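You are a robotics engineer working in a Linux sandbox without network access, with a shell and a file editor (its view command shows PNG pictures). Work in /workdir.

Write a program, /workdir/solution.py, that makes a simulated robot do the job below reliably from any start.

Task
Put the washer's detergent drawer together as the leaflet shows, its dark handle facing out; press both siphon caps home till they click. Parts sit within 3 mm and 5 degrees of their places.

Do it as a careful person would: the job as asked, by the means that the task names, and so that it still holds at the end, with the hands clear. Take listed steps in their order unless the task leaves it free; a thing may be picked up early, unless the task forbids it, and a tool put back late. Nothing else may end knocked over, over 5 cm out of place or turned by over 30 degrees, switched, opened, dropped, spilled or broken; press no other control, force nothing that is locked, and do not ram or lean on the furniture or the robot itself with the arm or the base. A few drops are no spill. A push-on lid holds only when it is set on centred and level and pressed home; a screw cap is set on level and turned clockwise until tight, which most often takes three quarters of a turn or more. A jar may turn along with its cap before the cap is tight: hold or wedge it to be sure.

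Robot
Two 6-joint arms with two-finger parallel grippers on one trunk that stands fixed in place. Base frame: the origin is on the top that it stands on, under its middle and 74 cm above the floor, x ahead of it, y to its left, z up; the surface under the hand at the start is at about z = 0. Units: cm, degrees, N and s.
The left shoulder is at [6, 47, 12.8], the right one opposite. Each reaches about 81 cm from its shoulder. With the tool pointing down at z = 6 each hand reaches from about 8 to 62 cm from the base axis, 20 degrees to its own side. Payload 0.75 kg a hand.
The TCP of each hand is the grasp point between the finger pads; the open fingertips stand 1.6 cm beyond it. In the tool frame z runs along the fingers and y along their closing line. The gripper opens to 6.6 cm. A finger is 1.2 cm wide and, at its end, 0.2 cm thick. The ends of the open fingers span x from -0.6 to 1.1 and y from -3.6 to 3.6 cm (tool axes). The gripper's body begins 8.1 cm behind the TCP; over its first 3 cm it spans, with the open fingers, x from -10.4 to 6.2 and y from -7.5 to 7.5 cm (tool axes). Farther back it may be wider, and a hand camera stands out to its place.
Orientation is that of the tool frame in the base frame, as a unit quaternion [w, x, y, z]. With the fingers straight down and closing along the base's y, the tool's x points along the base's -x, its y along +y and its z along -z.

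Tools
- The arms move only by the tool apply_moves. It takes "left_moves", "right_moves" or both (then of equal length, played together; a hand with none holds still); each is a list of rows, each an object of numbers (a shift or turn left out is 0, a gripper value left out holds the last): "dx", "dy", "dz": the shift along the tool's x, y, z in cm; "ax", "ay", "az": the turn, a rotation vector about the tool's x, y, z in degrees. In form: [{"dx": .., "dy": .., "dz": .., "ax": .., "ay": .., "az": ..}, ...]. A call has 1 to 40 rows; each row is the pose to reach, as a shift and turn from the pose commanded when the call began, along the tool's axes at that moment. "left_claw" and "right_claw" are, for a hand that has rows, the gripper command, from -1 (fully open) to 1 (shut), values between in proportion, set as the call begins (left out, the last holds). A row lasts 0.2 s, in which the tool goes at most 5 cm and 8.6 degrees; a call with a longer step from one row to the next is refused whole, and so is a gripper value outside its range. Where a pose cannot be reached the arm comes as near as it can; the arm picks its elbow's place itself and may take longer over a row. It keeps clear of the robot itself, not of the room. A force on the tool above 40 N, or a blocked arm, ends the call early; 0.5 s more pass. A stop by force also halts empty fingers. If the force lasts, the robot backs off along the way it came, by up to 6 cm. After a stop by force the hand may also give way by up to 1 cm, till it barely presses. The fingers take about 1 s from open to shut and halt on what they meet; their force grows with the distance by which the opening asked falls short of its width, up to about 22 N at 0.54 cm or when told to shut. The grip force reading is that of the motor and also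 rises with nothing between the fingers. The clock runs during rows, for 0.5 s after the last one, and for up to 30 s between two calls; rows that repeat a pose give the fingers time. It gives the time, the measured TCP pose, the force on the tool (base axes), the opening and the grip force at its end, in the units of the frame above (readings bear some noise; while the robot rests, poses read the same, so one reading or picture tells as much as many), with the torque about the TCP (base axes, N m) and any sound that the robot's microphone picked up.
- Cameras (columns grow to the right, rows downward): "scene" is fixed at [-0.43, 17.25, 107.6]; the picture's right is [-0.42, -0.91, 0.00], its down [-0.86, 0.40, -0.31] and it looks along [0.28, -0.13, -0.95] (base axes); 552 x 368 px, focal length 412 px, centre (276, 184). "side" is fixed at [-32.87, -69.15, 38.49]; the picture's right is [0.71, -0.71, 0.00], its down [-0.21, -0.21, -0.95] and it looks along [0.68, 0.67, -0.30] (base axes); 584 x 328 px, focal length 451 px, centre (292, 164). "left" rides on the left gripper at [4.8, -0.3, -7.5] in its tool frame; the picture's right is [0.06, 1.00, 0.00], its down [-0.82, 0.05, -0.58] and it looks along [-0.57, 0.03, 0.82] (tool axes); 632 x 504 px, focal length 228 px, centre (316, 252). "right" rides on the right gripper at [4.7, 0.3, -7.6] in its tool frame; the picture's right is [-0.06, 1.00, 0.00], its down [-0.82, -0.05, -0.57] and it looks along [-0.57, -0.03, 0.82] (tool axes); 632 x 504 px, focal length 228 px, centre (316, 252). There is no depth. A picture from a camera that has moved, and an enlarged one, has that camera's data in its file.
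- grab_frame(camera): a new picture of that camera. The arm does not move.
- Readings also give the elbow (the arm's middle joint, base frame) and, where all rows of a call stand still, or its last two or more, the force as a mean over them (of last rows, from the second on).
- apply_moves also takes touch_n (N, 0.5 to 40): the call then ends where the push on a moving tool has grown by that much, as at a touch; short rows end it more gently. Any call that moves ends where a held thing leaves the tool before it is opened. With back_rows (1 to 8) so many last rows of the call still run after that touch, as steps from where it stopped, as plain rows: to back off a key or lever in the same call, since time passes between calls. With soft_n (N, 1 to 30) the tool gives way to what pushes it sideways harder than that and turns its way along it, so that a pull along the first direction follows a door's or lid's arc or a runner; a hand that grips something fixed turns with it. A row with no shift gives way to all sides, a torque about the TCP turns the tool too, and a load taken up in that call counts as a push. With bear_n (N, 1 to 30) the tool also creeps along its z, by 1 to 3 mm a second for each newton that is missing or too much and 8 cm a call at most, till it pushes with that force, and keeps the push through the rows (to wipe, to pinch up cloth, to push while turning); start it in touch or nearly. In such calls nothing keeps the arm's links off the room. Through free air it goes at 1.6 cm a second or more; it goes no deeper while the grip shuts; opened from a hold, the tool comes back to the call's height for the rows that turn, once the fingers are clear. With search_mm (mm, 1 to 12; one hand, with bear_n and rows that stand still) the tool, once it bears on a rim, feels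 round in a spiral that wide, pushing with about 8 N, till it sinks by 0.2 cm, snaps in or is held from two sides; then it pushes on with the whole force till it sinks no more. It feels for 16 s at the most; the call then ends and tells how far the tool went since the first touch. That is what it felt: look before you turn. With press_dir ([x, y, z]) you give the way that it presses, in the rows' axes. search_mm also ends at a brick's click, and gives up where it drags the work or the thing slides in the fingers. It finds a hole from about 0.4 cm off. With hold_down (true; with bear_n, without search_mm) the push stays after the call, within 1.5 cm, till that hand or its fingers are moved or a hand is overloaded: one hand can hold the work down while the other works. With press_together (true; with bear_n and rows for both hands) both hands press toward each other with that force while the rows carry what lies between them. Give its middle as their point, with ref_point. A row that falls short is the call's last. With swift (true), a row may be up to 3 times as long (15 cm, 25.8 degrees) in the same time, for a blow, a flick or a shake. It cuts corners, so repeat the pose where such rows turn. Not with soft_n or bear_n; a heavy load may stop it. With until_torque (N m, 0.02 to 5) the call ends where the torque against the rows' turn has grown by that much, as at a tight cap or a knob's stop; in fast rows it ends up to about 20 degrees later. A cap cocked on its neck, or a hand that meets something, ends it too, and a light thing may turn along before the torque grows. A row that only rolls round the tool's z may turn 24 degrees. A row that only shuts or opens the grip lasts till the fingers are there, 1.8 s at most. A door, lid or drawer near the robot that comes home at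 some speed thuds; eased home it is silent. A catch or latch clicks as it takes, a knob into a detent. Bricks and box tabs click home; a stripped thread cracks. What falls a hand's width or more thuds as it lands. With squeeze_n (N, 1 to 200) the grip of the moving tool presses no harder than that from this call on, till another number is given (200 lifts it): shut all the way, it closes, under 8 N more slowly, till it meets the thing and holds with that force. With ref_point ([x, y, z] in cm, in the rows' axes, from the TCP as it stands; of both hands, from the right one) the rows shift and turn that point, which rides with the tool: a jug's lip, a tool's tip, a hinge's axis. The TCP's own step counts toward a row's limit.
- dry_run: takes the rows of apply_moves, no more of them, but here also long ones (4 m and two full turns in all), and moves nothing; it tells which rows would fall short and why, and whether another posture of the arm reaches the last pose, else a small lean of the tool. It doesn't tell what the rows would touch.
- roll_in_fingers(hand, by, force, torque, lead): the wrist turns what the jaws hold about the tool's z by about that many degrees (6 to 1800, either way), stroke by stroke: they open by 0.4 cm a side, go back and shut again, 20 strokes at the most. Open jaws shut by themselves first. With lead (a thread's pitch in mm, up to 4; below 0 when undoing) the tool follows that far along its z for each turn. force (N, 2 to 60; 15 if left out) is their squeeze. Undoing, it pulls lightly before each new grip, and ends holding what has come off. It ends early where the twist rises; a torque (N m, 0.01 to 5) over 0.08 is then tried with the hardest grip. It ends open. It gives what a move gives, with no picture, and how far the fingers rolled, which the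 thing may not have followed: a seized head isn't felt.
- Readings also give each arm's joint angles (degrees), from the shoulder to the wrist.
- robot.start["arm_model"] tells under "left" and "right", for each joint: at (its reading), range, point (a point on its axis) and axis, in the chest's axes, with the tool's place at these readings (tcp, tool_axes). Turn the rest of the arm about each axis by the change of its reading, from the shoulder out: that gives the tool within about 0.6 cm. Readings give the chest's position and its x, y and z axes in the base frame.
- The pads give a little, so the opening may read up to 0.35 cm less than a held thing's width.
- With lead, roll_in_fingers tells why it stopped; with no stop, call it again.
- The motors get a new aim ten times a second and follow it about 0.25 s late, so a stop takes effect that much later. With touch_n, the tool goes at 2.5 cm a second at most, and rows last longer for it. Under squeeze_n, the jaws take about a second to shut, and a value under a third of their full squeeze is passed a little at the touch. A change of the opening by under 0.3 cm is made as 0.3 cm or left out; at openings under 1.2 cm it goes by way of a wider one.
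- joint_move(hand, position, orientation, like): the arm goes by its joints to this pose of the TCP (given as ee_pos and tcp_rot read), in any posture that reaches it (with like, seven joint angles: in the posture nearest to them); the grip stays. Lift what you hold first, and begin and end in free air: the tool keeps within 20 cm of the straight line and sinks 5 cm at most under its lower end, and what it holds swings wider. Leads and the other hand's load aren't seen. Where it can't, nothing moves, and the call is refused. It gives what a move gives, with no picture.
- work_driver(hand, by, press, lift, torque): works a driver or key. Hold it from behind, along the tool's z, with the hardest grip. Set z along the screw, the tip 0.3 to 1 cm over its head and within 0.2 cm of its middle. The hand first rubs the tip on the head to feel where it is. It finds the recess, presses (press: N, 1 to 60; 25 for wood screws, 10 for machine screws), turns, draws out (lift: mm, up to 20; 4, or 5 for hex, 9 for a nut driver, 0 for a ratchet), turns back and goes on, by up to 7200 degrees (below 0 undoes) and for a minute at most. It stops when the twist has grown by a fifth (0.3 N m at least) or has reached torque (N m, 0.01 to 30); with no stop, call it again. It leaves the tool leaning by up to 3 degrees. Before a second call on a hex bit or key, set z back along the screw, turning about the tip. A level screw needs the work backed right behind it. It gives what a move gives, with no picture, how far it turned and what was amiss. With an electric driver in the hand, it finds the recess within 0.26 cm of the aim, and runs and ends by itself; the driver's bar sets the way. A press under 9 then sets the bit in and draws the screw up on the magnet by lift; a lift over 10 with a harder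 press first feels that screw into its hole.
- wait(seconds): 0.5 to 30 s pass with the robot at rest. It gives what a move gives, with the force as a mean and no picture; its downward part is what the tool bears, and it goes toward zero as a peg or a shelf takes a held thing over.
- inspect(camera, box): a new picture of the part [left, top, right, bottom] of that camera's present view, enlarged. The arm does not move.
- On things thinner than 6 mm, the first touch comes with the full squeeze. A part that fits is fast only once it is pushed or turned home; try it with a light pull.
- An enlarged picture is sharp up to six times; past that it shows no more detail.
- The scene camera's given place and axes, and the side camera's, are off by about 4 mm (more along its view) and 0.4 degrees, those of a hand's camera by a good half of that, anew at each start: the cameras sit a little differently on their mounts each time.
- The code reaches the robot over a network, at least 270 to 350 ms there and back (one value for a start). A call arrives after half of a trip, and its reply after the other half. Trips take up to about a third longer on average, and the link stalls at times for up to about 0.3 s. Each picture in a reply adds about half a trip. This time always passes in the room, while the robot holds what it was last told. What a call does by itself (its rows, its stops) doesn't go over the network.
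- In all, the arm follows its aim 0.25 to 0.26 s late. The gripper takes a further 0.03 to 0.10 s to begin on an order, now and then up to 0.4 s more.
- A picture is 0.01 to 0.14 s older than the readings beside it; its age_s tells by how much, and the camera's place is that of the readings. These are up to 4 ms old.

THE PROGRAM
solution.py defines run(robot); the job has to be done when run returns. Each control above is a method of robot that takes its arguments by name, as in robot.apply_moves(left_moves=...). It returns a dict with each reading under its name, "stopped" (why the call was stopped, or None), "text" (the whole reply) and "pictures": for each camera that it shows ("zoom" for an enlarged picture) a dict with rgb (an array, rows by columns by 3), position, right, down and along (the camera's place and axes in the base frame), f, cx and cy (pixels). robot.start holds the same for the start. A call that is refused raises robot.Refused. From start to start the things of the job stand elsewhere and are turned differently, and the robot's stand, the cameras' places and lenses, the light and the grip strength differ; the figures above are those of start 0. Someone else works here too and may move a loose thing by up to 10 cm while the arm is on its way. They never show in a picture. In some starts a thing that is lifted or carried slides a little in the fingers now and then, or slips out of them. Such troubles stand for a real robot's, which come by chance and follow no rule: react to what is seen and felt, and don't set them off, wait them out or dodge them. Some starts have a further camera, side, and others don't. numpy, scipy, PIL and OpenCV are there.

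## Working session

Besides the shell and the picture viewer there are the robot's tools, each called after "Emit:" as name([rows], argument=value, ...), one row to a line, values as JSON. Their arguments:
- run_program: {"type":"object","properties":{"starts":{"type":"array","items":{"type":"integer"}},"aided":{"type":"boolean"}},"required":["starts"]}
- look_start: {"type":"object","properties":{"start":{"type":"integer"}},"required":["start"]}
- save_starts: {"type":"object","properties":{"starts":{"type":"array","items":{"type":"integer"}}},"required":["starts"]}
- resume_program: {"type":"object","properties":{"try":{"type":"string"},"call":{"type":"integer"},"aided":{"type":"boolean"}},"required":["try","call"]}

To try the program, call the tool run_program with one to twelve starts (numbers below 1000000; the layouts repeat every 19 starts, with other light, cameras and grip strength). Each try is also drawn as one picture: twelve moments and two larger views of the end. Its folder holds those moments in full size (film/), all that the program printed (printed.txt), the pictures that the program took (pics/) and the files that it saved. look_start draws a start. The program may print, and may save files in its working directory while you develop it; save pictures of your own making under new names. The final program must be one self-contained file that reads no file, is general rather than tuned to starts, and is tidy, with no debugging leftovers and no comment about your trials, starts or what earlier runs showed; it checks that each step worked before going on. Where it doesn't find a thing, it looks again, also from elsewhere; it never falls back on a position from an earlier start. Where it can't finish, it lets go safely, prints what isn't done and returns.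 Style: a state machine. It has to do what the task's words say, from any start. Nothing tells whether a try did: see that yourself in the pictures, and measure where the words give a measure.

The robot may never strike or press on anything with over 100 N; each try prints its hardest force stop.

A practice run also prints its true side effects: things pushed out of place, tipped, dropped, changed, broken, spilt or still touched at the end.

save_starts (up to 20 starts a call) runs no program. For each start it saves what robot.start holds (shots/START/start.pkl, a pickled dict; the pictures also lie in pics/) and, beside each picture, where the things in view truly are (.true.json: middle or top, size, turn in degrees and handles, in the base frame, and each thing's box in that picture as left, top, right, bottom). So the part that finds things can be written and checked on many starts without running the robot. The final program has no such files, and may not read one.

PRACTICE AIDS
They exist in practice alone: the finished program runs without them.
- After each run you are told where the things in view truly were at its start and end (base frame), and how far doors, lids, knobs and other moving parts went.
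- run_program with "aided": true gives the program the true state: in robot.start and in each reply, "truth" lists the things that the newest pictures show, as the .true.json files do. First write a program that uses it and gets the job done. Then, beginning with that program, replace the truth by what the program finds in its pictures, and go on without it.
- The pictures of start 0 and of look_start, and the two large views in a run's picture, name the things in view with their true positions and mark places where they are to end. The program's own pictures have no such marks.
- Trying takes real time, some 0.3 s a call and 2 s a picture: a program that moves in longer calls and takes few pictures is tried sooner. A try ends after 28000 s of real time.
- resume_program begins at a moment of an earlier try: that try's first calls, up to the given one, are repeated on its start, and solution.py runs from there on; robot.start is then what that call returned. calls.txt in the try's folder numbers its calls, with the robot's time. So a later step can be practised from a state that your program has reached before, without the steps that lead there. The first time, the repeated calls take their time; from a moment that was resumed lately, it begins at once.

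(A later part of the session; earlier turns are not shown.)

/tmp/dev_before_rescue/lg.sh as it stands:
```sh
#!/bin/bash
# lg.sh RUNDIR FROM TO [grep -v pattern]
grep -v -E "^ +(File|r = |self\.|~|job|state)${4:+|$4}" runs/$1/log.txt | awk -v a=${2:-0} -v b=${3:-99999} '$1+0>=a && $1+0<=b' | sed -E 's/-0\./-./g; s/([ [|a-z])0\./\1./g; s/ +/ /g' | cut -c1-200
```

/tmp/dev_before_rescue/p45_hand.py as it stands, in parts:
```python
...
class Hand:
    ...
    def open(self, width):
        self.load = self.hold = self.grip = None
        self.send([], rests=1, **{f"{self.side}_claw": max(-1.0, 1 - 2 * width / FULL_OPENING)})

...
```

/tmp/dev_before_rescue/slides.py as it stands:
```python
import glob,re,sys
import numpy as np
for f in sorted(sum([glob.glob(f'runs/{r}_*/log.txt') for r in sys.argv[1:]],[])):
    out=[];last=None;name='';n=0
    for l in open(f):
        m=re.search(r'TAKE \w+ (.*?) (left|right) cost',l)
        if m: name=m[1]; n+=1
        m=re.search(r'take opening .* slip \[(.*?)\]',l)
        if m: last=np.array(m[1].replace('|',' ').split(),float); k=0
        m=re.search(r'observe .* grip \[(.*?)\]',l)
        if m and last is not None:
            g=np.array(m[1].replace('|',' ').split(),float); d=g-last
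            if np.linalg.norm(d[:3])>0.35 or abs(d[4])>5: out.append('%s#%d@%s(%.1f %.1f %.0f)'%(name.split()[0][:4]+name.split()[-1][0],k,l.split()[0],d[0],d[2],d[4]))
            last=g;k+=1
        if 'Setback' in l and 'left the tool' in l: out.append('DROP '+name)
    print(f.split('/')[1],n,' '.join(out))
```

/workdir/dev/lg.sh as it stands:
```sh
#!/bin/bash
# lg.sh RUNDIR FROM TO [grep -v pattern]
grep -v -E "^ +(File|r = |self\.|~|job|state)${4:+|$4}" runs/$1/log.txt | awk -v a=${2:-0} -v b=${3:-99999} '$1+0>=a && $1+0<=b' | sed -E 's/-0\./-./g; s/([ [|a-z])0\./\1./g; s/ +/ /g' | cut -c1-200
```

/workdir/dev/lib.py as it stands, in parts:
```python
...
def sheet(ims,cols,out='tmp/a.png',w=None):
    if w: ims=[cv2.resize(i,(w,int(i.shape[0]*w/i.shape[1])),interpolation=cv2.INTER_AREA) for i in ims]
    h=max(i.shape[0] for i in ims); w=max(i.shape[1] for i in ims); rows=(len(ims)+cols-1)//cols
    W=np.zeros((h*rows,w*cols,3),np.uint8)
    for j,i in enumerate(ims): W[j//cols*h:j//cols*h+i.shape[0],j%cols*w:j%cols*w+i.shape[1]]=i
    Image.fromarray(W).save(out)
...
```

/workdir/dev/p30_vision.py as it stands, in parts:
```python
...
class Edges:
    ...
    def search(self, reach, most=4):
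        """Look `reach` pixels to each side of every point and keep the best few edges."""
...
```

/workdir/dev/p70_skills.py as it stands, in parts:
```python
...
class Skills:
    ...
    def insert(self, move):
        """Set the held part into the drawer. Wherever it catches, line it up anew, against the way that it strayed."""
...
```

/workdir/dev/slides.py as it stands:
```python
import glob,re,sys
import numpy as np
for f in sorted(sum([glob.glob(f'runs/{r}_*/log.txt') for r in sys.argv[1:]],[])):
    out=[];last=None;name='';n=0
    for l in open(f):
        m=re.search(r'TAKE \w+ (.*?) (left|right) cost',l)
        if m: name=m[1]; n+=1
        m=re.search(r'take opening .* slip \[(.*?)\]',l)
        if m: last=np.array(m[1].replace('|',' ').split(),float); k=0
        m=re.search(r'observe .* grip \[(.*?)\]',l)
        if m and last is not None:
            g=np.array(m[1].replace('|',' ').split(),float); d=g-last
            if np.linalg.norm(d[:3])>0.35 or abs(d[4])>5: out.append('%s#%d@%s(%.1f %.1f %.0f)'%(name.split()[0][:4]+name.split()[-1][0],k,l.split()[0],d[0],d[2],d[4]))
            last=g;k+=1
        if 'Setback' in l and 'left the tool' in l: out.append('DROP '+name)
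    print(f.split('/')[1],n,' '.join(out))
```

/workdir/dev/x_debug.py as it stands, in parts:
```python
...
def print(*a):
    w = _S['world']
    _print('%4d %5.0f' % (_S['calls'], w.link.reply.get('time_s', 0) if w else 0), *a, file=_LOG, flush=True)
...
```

View /workdir/tmp/a.png

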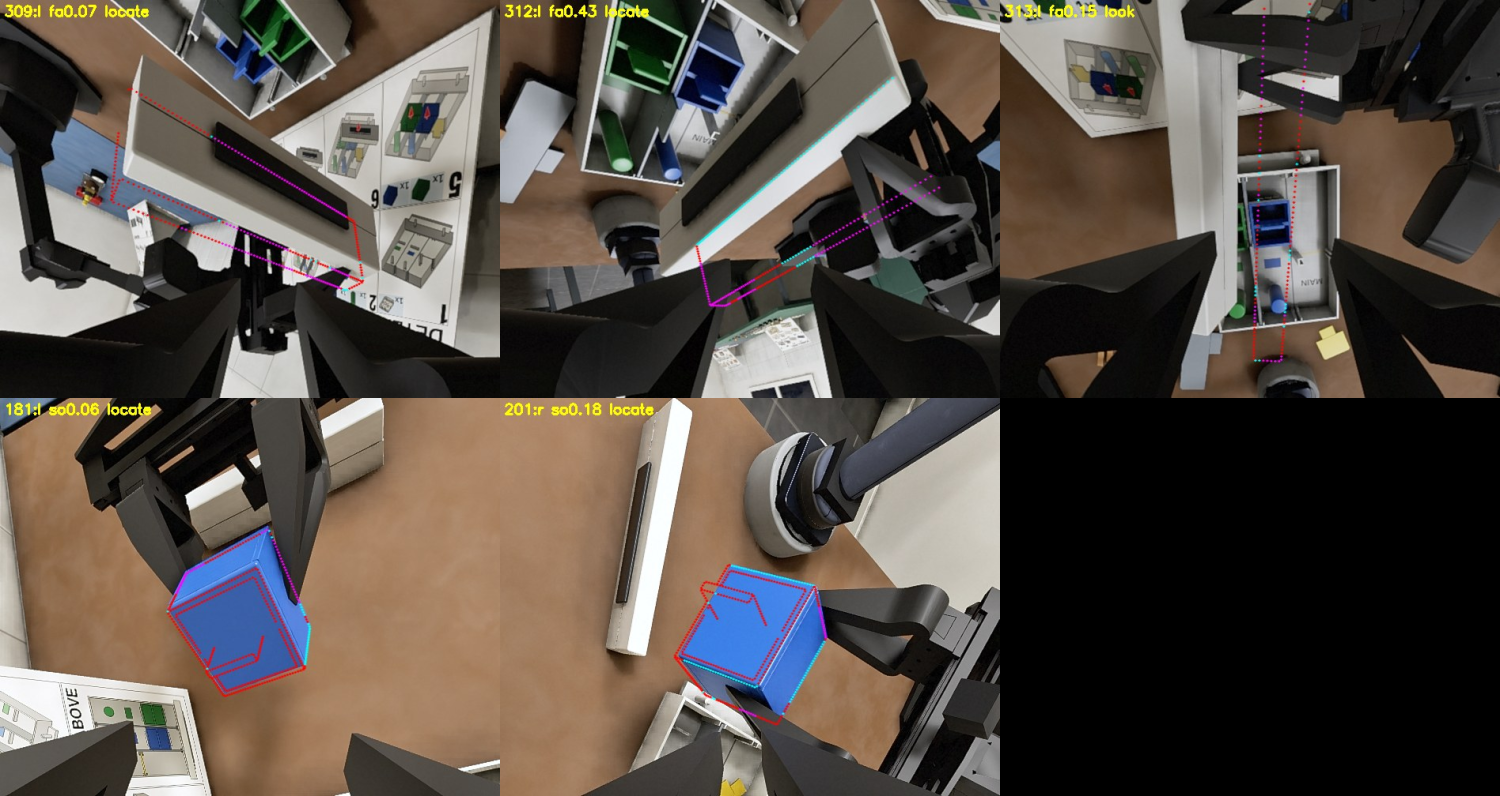

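```bash
cd /workdir && bash dev/lg.sh 029_start5 384 445 | cut -c1-170; bash dev/lg.sh 029_start5 585 612 | cut -c1-150;  bash dev/lg.sh 029_start7 436 470 | cut -c1-170; python - <<'E'
import sys; sys.path.insert(0,'dev')
from lib import *
import re
def ids(s,lo,hi):
    return [int(m[1]) for l in open(f'runs/029_start{s}/log.txt') if l[:4].strip().isdigit() and lo<=int(l[:4])<=hi for m in [re.search(r'(\d+):[lr] ',l)] if m]
L=[('5',n) for n in ids('5',400,440)[:6]]+[('7',n) for n in ids('7',440,460)[-3:]]+[('3',n) for n in ids('3',336,360)[:3]]
sheet([np.array(Image.open(f'runs/029_start{s}/v{n:03d}.jpg')) for s,n in L],4,w=380); print(L)
E
```

```text
 386 851 locate left divider True [37.76 8.99 4.61 -.01 1. .08] q.60 131:l le.59
 386 851 examine left divider [37.8 9. 4.6 -. 1. .1] 
 386 851 TAKE hand over left divider right cost 2.9 lean 21>21
 392 870 look left divider [38. 9.1 4.6 . 1. -. ] drift [.06 -.01 .02|-.0 .0 .0] 132:r le.89
 394 873 look left divider [38. 9.1 4.6 . 1. -. ] drift [.05 -.01 .03|-.0 .0 .0] 133:r le.91
 398 881 close_on w 3.91 TRUE [37.8, 9.4, 4.6] y96.0 t90 z[4.4, 4.7] [37.2, .0, 3.3] y84.0 t0 z[.4, 6.2] 
 398 881 take opening 3.91 slip [-.01 .00 .40|.0 .1 .0] 
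 399 883 at [.60 1.13 7.54|-89.8 -14.5 14.8] [ . 1. -3.]
 403 896 locate left divider True [23.04 4.67 22.78 .6 .48 .64] q.69 134:l le.59
 403 896 TAKE hand over left divider left cost -1.0 lean 41>43
 406 904 look left divider [22.7 4.7 22.7 .6 .5 .7] drift [.01 .02 -.02|-.0 -.0 -.0] 135:l le.70
 408 907 look left divider [23. 4.7 22.5 .6 .5 .7] drift [-.03 .06 -.03|-.0 -.0 -.0] 136:l le.49
 411 913 close_on w .25 TRUE [22.7, 5.5, 23.5] y132.0 t51 z[15.8, 31.3] [37.2, .0, 3.3] y84.0 t0 z[.4, 6.2] 
 411 913 take opening .25 slip [.04 .00 .11|.0 .0 .0] 
 414 918 hand_over done 
 420 934 confirm drawer True [ 37.6 2.5 -96.2] 138:s dr.93
 420 934 INSERT seat left divider left cost .3 lean 0>12 q [ 56. 32. 76. -9. 65. -127.]
 422 946 at [-.07 -.07 7.20|.0 .1 -.1] [-3. 7. -2.]
 427 955 observe [-.68 -.22 8.31|-.3 2.5 -.3] grip [.31 .00 1.34|-.2 2.7 .0] dr [ 37.5 2.5 -96.2] q.82 139:l dr.85 le.70 | 140:r dr.94 le.91
 428 958 at [-.28 -.23 5.86|-.3 .5 -.9] [ 1. -2. 2.]
 429 961 at [.10 .13 4.99|.1 -.3 .1] [ 1. -2. 2.]
 431 961 observe [.07 .11 4.94|.4 -.3 .2] grip [.33 -.00 1.31|-.3 2.7 -.0] dr [ 37.5 2.5 -96.2] q.92 141:l dr.82 le.66 | 142:r dr.94 le.93
 432 964 at [-.24 -.29 5.18|-.1 .2 -.7] [-1. 3. -3.]
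 433 966 at [.08 -.02 4.50|.1 -.2 -.2] [ . -3. 2.]
 434 968 at [-.04 -.05 3.46|-.3 .0 .1] [ 1. -2. 2.]
 435 970 at [.09 .00 3.17|-.1 -.3 .1] [-. . 1.]
 437 970 observe [.08 -.00 3.19|-.2 -.2 .0] grip [.34 -.00 1.30|-.1 2.7 -.0] dr [ 37.5 2.5 -96.3] q.88 143:l dr.78 le.62 | 144:r dr.94 le.93
 438 973 at [.05 -.02 3.14|-.2 -.1 -.1] [-4. 4. -1.]
 439 975 at [.01 -.03 2.07|-.2 -.1 -.1] [ 2. -2. 2.]
 440 978 at [.01 -.05 .84|-.2 -.1 -.3] [ 1. -2. 2.]
 441 980 at [.09 -.19 .51|-.6 -.6 -.2] [-1. -. 14.]
 442 982 at [.10 -.19 .50|-.6 -.7 -.2] [-1. -1. 14.]
 444 982 observe [.10 -.08 .49|-.6 -.7 .1] grip [.27 .00 1.29|-.0 2.8 .0] dr [ 37.6 2.4 -96.4] q.82 145:l dr.78 le.71 | 146:r dr.96 le.84
 445 985 at [-.28 .43 1.52|.9 1.1 -.1] [ . . -7.]
 585 1220 at [-.01 -.08 .48|-.5 -.6 -.1] [-2. -. 15.]
 586 1222 at [.00 -.09 .47|-.5 -.8 -.1] [-1. -1. 14.]
 588 1222 observe [.14 -.13 .47|-.8 -.5 .1] grip [.30 -.00 1.23|.0 3.1 .0] dr [ 34.4 1.4 -100.2] q.84 185:l dr.73 le.78 | 186:r dr.91 le.81
 589 1225 at [.17 -.13 .47|-.6 -.4 .1] [-4. 6. 6.]
 590 1228 at [.37 -.34 .44|-1.1 -1.1 -.1] [-2. 3. 19.]
 591 1230 at [.40 -.35 .44|-1.1 -1.3 -.1] [-2. 2. 19.]
 593 1230 observe [.14 -.13 .47|-.8 -.7 .2] grip [.29 -.00 1.24|-.2 3.6 -.1] dr [ 34.5 1.2 -100.5] q.85 187:l dr.74 le.77 | 188:r dr.93 le.80
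 593 1230 !! insert the left divider does not go in 
 593 1230 Setback: the left divider does not go in.
 594 1232 at [.16 -.15 .46|-.8 -.8 .0] [-1. 2. 18.]
 595 1236 at [.07 -.14 7.21|-.2 -.4 -.1] [ 2. -1. -7.]
 595 1236 get_clear left left divider 
 596 1237 get_clear right None 
 602 1255 confirm drawer False [ 34.5 1.2 -100.5] 190:s dr.00
 603 1255 seek drawer False astray=False TRUE [28.1, 49.8, 23.8] y90.0 t16 z[18.4, 29.2] [23.5, -21.4, 3.0] y-109.0 t0 z[.0, 6.0] 
 603 1255 seek drawer False astray=False TRUE [28.1, 49.8, 23.8] y90.0 t16 z[18.4, 29.2] [23.5, -21.4, 3.0] y-109.0 t0 z[.0, 6.0] 
 604 1255 seek drawer False astray=False TRUE [28.1, 49.8, 23.8] y90.0 t16 z[18.4, 29.1] [23.5, -21.4, 3.0] y-109.0 t0 z[.0, 6.0] 
 605 1255 seek drawer False astray=False TRUE [31.6, 49.2, 2.2] y92.0 t0 z[.0, 4.4] [23.5, -21.4, 3.0] y-109.0 t0 z[.0, 6.0] 
 606 1255 seek drawer False astray=False TRUE [31.6, 49.2, 2.2] y92.0 t0 z[.0, 4.4] [23.5, -21.4, 3.0] y-109.0 t0 z[.0, 6.0] 
 607 1255 seek drawer False astray=False TRUE [31.6, 49.2, 2.2] y92.0 t0 z[.0, 4.4] [23.5, -21.4, 3.0] y-109.0 t0 z[.0, 6.0] 
 609 1255 confirm drawer True [30.5 48.8 91.8] 197:s dr.98
 609 1255 seek drawer True astray=False TRUE [31.6, 49.2, 2.2] y92.0 t0 z[.0, 4.4] [23.5, -21.4, 3.0] y-109.0 t0 z[.0, 6.0] 
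 609 1255 INSERT seat left divider left cost .1 lean 4>12 q [ 1. -3. 127. 2. 68. 1.]
 610 1264 at [.07 .06 6.89|-.1 -.3 .1] [1. . 2.]
 436 938 locate left divider True [25.46 -5.35 .71 .04 -1. .08] q.81 156:r le.78
 436 938 examine left divider [25.5 -5.3 .7 . -1. .1] 
 436 938 Setback: no hand can bring the left divider to its place.
 437 940 get_clear right None 
 440 946 confirm drawer True [ 30.8 -1.7 -125.5] 158:s dr.93
 441 946 confirm left divider True [27.4 -6.7 3.2 -.1 -1. .1] 159:s le.43
 443 953 locate left divider True [28.14 -7.53 .9 .2 .89 -.42] q.69 160:r le.69
 443 953 examine left divider [28.1 -7.5 .9 .2 .9 -.4] 
 443 953 TAKE hand over left divider right cost 7.4 lean 26>26
 446 960 look left divider [28.1 -7.5 .8 .2 .8 -.5] drift [.02 -.02 .02|-.0 .0 .0] 161:r le.63
 448 963 look left divider [27.9 -7.6 .6 .2 .8 -.5] drift [.03 -.06 .02|.0 .0 .0] 162:r le.65
 454 980 close_on w 4.01 TRUE [32.1, 9.1, .2] y-109.0 t90 z[.0, .3] [28.6, 8.3, .5] y-86.0 t90 z[.3, .6] 
 454 980 take opening 4.01 slip [-.02 .00 .43|.0 -.1 .0] 
 458 996 set_command left [-. -.02 .01 . .01 -. ] None 
 460 1001 locate left divider False [25.74 4.86 25.04 .35 .42 .84] q.25 163:l le.11
 460 1001 !! hand_over the left divider is not to be seen 
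 460 1001 Setback: the left divider is not to be seen.
 461 1004 get_clear left None 
 462 1005 get_clear right left divider 
 467 1020 confirm drawer False [ 30.8 -1.7 -125.5] 165:s dr.02
 468 1020 seek drawer False astray=False TRUE [28.2, -54.5, 21.0] y81.0 t51 z[10.3, 31.6] [28.1, -31.1, 3.0] y-87.0 t0 z[.0, 6.0] 
 468 1020 seek drawer False astray=False TRUE [28.2, -54.5, 21.0] y81.0 t51 z[10.3, 31.6] [28.1, -31.1, 3.0] y-87.0 t0 z[.0, 6.0] 
 469 1020 seek drawer False astray=False TRUE [28.2, -54.5, 21.0] y81.0 t52 z[10.3, 31.6] [28.1, -31.1, 3.0] y-87.0 t0 z[.0, 6.0] 
 470 1020 seek drawer False astray=False TRUE [28.2, -54.5, 20.9] y81.0 t52 z[10.3, 31.6] [28.1, -31.1, 3.0] y-87.0 t0 z[.0, 6.0] 
[('5', 134), ('5', 135), ('5', 136), ('5', 139), ('5', 141), ('5', 143), ('7', 161), ('7', 162), ('7', 163), ('3', 126), ('3', 127), ('3', 128)]
```

View /workdir/tmp/a.png

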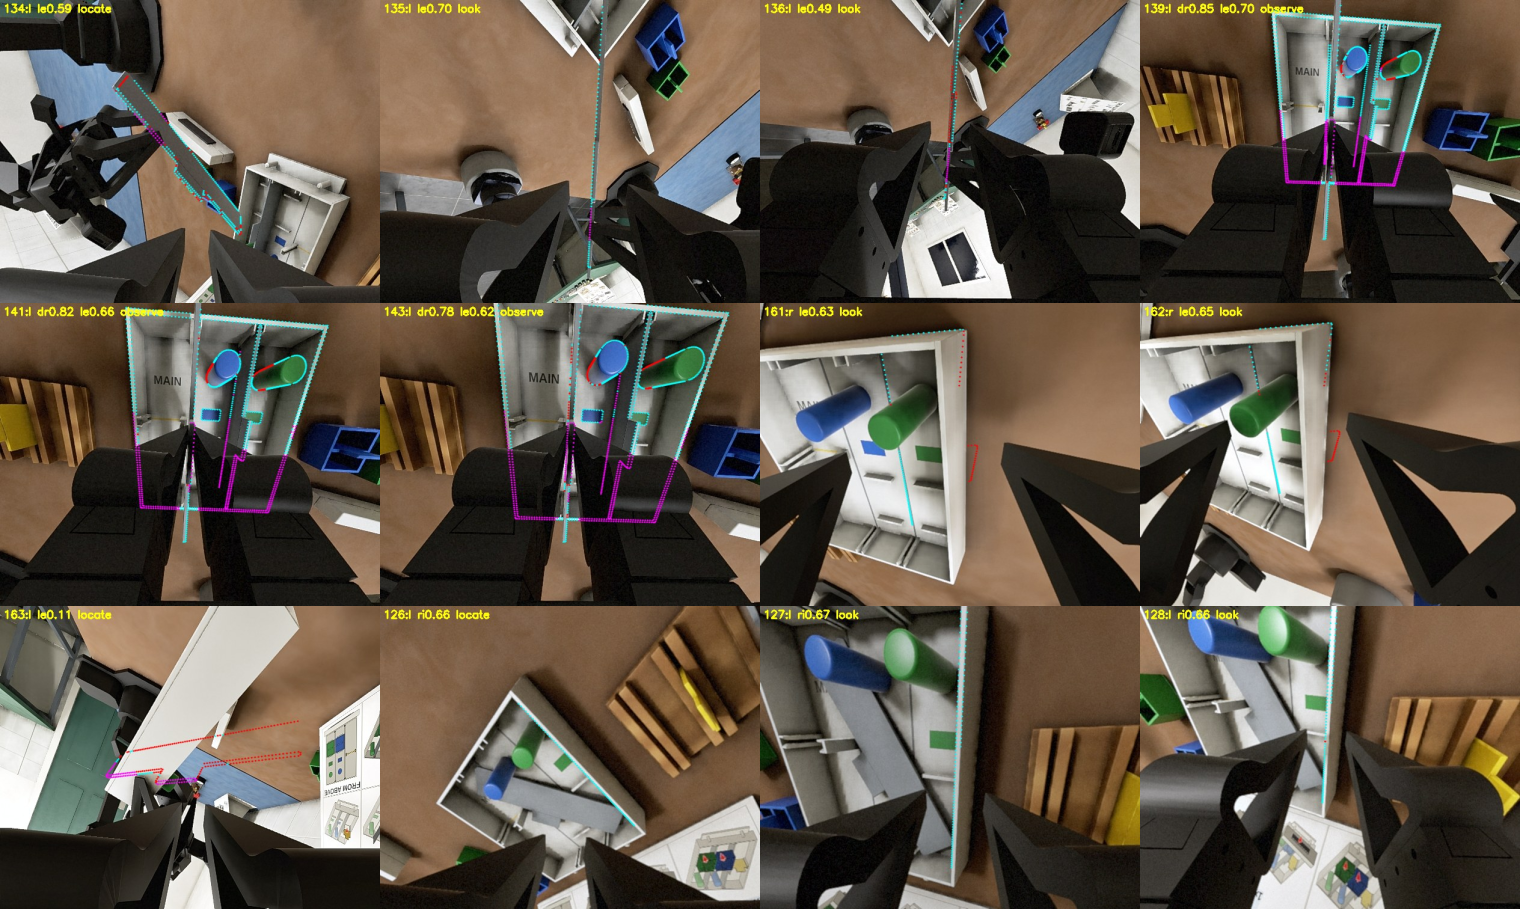

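```bash
cd /workdir && for r in 023 024 025 026 027; do python dev/slides.py $r 2>&1 | cut -c1-330 | grep -E "[a-z]{2}.*[0-9]" | head -12; done | head -50; sed -n 1,232p dev/p30_vision.py | grep -n "^class \|^def \|    def " 
```

```text
024_start57 10 gateg#7@379(0.3 -1.2 -1) softi#0@408(-0.1 -0.6 -1)
024_start59 13 
024_start62 11 DROP green cap gateg#0@333(-0.1 -0.4 0) gateg#1@337(0.1 0.6 1) DROP fascia
024_start63 10 bleai#0@425(0.1 -0.7 -2)
024_start64 10 gateg#0@280(-0.3 0.3 1)
024_start65 12 bleai#0@468(-0.3 -0.5 -1) fascf#0@530(0.4 0.0 -0)
024_start66 9 righd#0@193(-0.1 -0.5 -1) bleai#0@397(0.4 -0.5 -5) fascf#0@476(-0.3 -0.4 -1)
024_start67 13 fascf#1@531(-0.3 0.2 0)
024_start68 9 leftd#0@261(0.1 -0.3 -1) softi#0@351(0.1 0.4 -0) fascf#0@465(-0.4 0.3 0)
024_start69 10 
024_start71 10 bluec#0@77(-0.1 0.2 -7) bluec#4@107(0.0 -0.2 8) bluec#5@111(-0.1 0.2 -8)
024_start75 13 gateg#0@378(0.1 0.3 0) bleai#3@521(0.1 -0.3 -0)
025_start77 11 leftd#0@242(0.2 -0.4 -1)
025_start78 14 
025_start79 10 righd#0@230(-0.1 -0.5 -0) DROP fascia
025_start80 11 righd#0@248(-0.1 0.3 -0)
025_start81 10 righd#2@246(-0.2 -0.5 1) leftd#0@282(-0.0 -1.1 -0)
025_start86 12 righd#0@224(0.0 -0.6 -1) leftd#0@277(0.1 -0.6 -0) gateg#0@320(-0.3 0.2 0)
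025_start89 11 
025_start90 9 
025_start91 0 
025_start92 11 
025_start93 8 
025_start94 12 
026_start100 10 
026_start101 5 
026_start102 10 
026_start103 10 greec#0@169(-0.1 0.3 -1)
026_start104 9 
026_start105 12 
026_start91 2 
026_start95 13 fascf#0@509(-0.5 0.3 1)
026_start96 11 
026_start97 12 gateg#0@306(-0.3 0.4 2)
026_start98 12 
026_start99 16 gateg#0@326(-0.1 0.4 1) softi#0@371(0.1 -0.9 -1)
027_start101 10 leftd#0@312(-0.1 0.4 -1) softi#5@438(-0.3 0.0 1)
027_start103 12 
027_start106 9 gateg#0@310(-0.2 0.3 1)
027_start107 9 
027_start108 11 
027_start109 9 leftd#0@268(-0.2 -0.3 -0) gateg#2@320(0.1 -0.4 -1) softi#5@380(0.6 -0.1 -12) softi#6@386(-0.6 0.1 7) bleai#4@446(-0.2 -0.3 -1)
027_start110 13 
027_start111 12 greec#0@201(-0.2 -0.1 6)
027_start112 8 
027_start113 0 
027_start91 12 softi#0@388(0.2 -0.8 1)
027_start99 11 leftd#0@302(-0.1 -0.4 -0) gateg#0@351(-0.2 0.6 -2) softi#0@398(0.1 -0.4 -2) DROP fascia fascf#0@534(-0.1 -0.7 -1)
5:def ramp(x, low, high):
9:def likeness(rgb, colour):
28:def white_balance(rgb):
37:def told_pose(picture):
42:class View:
48:    def __init__(self, picture, camera=None, gains=1.0):
57:    def project(self, in_camera):
60:    def pixels(self, points):
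63:    def rays(self, pixels):
67:    def on_level(self, pixels, z):
72:    def sample(self, image, pixels, outside=0):
77:    def compare(self, earlier):
84:    def cover(self, clouds):
95:class Edges:
98:    def __init__(self, view, part, others=()):
120:    def search(self, reach, most=4):
160:    def misfit(self):
169:    def sharpness(self):
173:    def support(self):
180:class Tie:
183:    def __init__(self, node, cm, degrees, T=None, base=None):
189:def relax(edges, ties, nodes, narrowing, rounds=3):
193:    def add(blocks, wanted, weight):
222:def fit(pairs, ties, others, reach):
```

```bash
cd /workdir && sed -n 72,232p dev/p30_vision.py; grep -n "def hit" -A16 dev/p20_shapes.py | head -40
```

```text
    def sample(self, image, pixels, outside=0):
        grid = pixels.reshape(len(pixels), -1, 2).astype(np.float32)
        values = cv2.remap(image, grid, None, cv2.INTER_LINEAR, borderValue=(outside,) * 3)
        return values.reshape(pixels.shape[:-1] + image.shape[2:])

    def compare(self, earlier):
        """Mark what differs from a whole picture that the same camera took earlier."""
        grid = np.stack(np.meshgrid(*map(np.arange, self.size)), -1)
        then = earlier.sample(earlier.soft, (grid - self.centre) * earlier.f / self.f + earlier.centre)
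        now = cv2.GaussianBlur(self.rgb, (0, 0), self.f / earlier.f * 0.8)
        self.changed = (np.abs(np.log((now + 20) / (then + 20))).max(2) > 0.15).astype(np.float32)

    def cover(self, clouds):
        """A mask of the outlines around clouds of points."""
        mask = np.zeros_like(self.blind)
        for points in clouds:
            c = carry(inv(self.camera.T), points)
            if c[:, 2].min() > 1.0:
                hull = cv2.convexHull(np.clip(self.project(c), -2e4, 2e4).round().astype(np.int32))
                cv2.fillConvexPoly(mask, hull, 1.0)
        return mask


class Edges:
    """The edges of a part that a view should show, and where it shows such edges."""

    def __init__(self, view, part, others=()):
        self.view, self.part = view, part
        to_camera = inv(view.camera.T) @ part.T
        eye = inv(to_camera)[:3, 3]
        p, tangent, out, kind, colour = part.shape.outline(eye)
        c = carry(to_camera, p)
        u = view.project(c)
        along = view.project(carry(to_camera, p + 0.01 * tangent)) - u
        stretch = np.linalg.norm(along, axis=1) / 0.01 * c[:, 2] / view.f
        n = unit(along[:, ::-1] * (1, -1))
        n *= np.sign(((view.project(carry(to_camera, p + 0.01 * out)) - u) * n).sum(1))[:, None]
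        keep = (c[:, 2] > 2) & (u > 3).all(1) & (u < view.size - 4).all(1) & (stretch > 0.25)
        keep &= part.shape.hit(eye, p) > 1 - 0.12 / np.maximum(c[:, 2], 1)
        for other in others:
            if other is not part:
                to_other = inv(other.T) @ part.T
                keep &= other.shape.hit(carry(to_other, eye), carry(to_other, p)) > 1
        self.p, self.u, self.n, self.kind, self.colour = (v[keep] for v in (p, u, n, kind, colour))
        self.scale = view.f / c[keep, 2]
        beyond = view.rays(self.u + self.n * np.maximum(2.5, 0.08 * self.scale)[:, None]) @ part.T[:3, :3]
        self.alone = np.isinf(part.shape.hit(eye, eye + beyond)) & (self.kind == 0)

    def search(self, reach, most=4):
        """Look `reach` pixels to each side of every point and keep the best few edges."""
        self.reach, reach = reach, max(reach, 4)
        if not len(self.p):
            self.found, self.weight, self.open = np.zeros((0, most)), np.zeros((0, most)), np.zeros(0, bool)
            return self
        view, pad = self.view, 3
        s = np.arange(-math.ceil(reach) - pad, math.ceil(reach) + pad + 1.0)
        line = self.u[:, None] + s[None, :, None] * self.n[:, None]
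        side = self.n[:, None, ::-1] * (1, -1)
        rgb = sum(view.sample(view.soft, line + k * side) for k in (-1.5, 0, 1.5)) / 3
        hidden = view.sample(view.blind, line, outside=1) > 0.05
        hidden |= view.sample(np.zeros_like(view.blind), line, outside=1) > 0.05
        slope = np.gradient(rgb, axis=1)
        fall = -slope.mean(2)
        inner, outer = np.roll(rgb, 2, 1), np.roll(rgb, -2, 1)
        inside, outside = np.zeros((2,) + fall.shape)
        for colour in set(self.colour):
            rows = self.colour == colour
            inside[rows], outside[rows] = likeness(inner[rows], colour), likeness(outer[rows], colour)
        strength = np.sqrt((slope ** 2).mean(2))
        white, line_mark = (self.colour == "white")[:, None], (self.colour == "line")[:, None]
        plain = white | (self.colour == "grey")[:, None]
        crease, alone = (self.kind == 1)[:, None], self.alone[:, None]
        fits = np.where(crease, fall > 0, 1.0) * inside
        fits = np.where(white & ~crease, np.maximum((fall > 0) * np.maximum(inside, 0.35), alone * (1 - outside) * inside), fits)
        fits = np.where(~plain & (alone | (self.kind == 2)[:, None]), np.clip(2 * (inside - outside), 0, 1), fits)
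        fits = np.where(line_mark, (fall < 0) * likeness(outer, "white"), fits)
        left, right = np.roll(strength, 1, 1), np.roll(strength, -1, 1)
        peak = (strength >= left) & (strength > right) & ~(hidden | np.roll(hidden, 2, 1) | np.roll(hidden, -2, 1))
        contrast = strength / (rgb.mean(2) + 40)
        weight = peak * fits * ramp(contrast, 0.006, 0.05)
        weight[:, :pad] = weight[:, -pad:] = 0
        offset = s + 0.5 * (left - right) / np.minimum(left - 2 * strength + right, -1e-6)
        best = np.argsort(-weight * (1 + contrast), axis=1)[:, :most]
        self.found, self.weight = np.take_along_axis(offset, best, 1), np.take_along_axis(weight, best, 1)
        near = slice(len(s) // 2 - 2, len(s) // 2 + 3)
        self.open = ~hidden[:, near].any(1) & (rgb[:, near].max((1, 2)) > 35)
        return self

    def misfit(self):
        """For the present poses: pixels to each edge found, and their slopes for part and camera."""
        to_camera = inv(self.view.camera.T) @ self.part.T
        c = carry(to_camera, self.p)
        moved = ((self.view.project(c) - self.u) * self.n).sum(1)
        g = np.c_[self.n, -(self.n * c[:, :2]).sum(1) / c[:, 2]] * (self.view.f / c[:, 2:])
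        h = g @ to_camera[:3, :3]
        return self.found - moved[:, None], np.c_[h, np.cross(self.p, h)], -np.c_[g, np.cross(c, g)]

    def sharpness(self):
        """The spread, in pixels, of well-fitted edges."""
        return np.hypot(0.6, 0.02 * self.scale)

    def support(self):
        """For the points that can be seen: how surely each lies on an edge, and the way that it tells a shift."""
        miss, by_part, _ = self.misfit()
        sure = (np.minimum(2 * self.weight, 1) * (np.abs(miss) < 2 * self.sharpness()[:, None])).max(1)
        return sure[self.open], (by_part[:, :3] @ self.part.T[:3, :3].T / self.scale[:, None])[self.open]


class Tie:
    """What is known beforehand of a node's pose, in the frame of `base` if there is one."""

    def __init__(self, node, cm, degrees, T=None, base=None):
        self.node, self.base = node, base
        self.T = T if T is not None else node.T.copy() if base is None else inv(base.T) @ node.T
        self.sigma = np.r_[np.broadcast_to(cm, 3), np.radians(np.broadcast_to(degrees, 3))]


def relax(edges, ties, nodes, narrowing, rounds=3):
    """Move the nodes so that the edges fit; returns the covariance of their poses."""
    slot = {id(node): slice(6 * i, 6 * i + 6) for i, node in enumerate(nodes)}

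    def add(blocks, wanted, weight):
        J = np.zeros((len(wanted), len(b)))
        for node, part in blocks:
            if id(node) in slot:
                J[:, slot[id(node)]] = part
        H[:] += J.T @ (J * weight[:, None])
        b[:] += J.T @ (wanted * weight)

    for _ in range(rounds):
        H, b = 1e-6 * np.eye(6 * len(nodes)), np.zeros(6 * len(nodes))
        for e in edges:
            if len(e.p):
                miss, by_part, by_camera = e.misfit()
                sigma = np.maximum(e.reach / narrowing, e.sharpness())
                share = e.weight * np.exp(-0.5 * (miss / sigma[:, None]) ** 2)
                total = share.sum(1)
                wanted = (share * miss).sum(1) / np.maximum(total, 1e-9)
                weight = 0.25 * total / (total + 0.2) / sigma ** 2
                add([(e.part, by_part), (e.view.camera, by_camera)], wanted, weight)
        for tie in ties:
            now = tie.node.T if tie.base is None else inv(tie.base.T) @ tie.node.T
            blocks = [(tie.node, np.eye(6)), (tie.base, -adjoint(inv(now)))]
            add(blocks, -to_twist(inv(tie.T) @ now), tie.sigma ** -2.0)
        step = np.linalg.solve(H, b)
        for node in nodes:
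            node.T = node.T @ from_twist(step[slot[id(node)]])
    return np.linalg.inv(H)


def fit(pairs, ties, others, reach):
    """Fit the tied nodes to (view, part) pairs, from `reach` cm off down to a fraction of a pixel."""
    nodes = [tie.node for tie in ties]
    pixels = np.array([reach * view.f / np.linalg.norm(part.middle() - view.camera.T[:3, 3]) for view, part in pairs])
    while True:
        edges = [Edges(view, part, others).search(max(size, 3)) for (view, part), size in zip(pairs, pixels)]
        for narrowing in (2, 3, 4):
            covariance = relax(edges, ties, nodes, narrowing)
        if pixels.max() <= 4:
            return edges, covariance
        pixels = pixels / 2.8
117:    def hit(self, eye, points):
118-        """How far toward each point, as a fraction of the way, a ray from the eye meets the shape."""
119-        ray = points - eye
120-        ray = np.where(np.abs(ray) < 1e-9, 1e-9, ray)
121-        first = np.full(len(points), np.inf)
122-        for lo, hi in self.solid:
123-            a, b = (lo - eye) / ray, (hi - eye) / ray
124-            enter, leave = np.minimum(a, b).max(1), np.maximum(a, b).min(1)
125-            first = np.where((enter < leave) & (enter > 0), np.minimum(first, enter), first)
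126-        for x, y, r, z0, z1 in self.rods:
127-            e = eye[:2] - (x, y)
128-            qa, qb = (ray[:, :2] ** 2).sum(1), ray[:, :2] @ e
129-            root = np.sqrt(np.maximum(qb ** 2 - qa * (e @ e - (r - 0.03) ** 2), 0))
130-            a, b = (z0 + 0.05 - eye[2]) / ray[:, 2], (z1 - 0.05 - eye[2]) / ray[:, 2]
131-            enter = np.maximum((-qb - root) / qa, np.minimum(a, b))
132-            leave = np.minimum((-qb + root) / qa, np.maximum(a, b))
133-            first = np.where((enter < leave) & (enter > 0), np.minimum(first, enter), first)
--
161:    def hit(self, eye, points):
162-        return np.min([shape.hit(carry(inv(T), eye), carry(inv(T), points)) for shape, T in self.members], 0)
```

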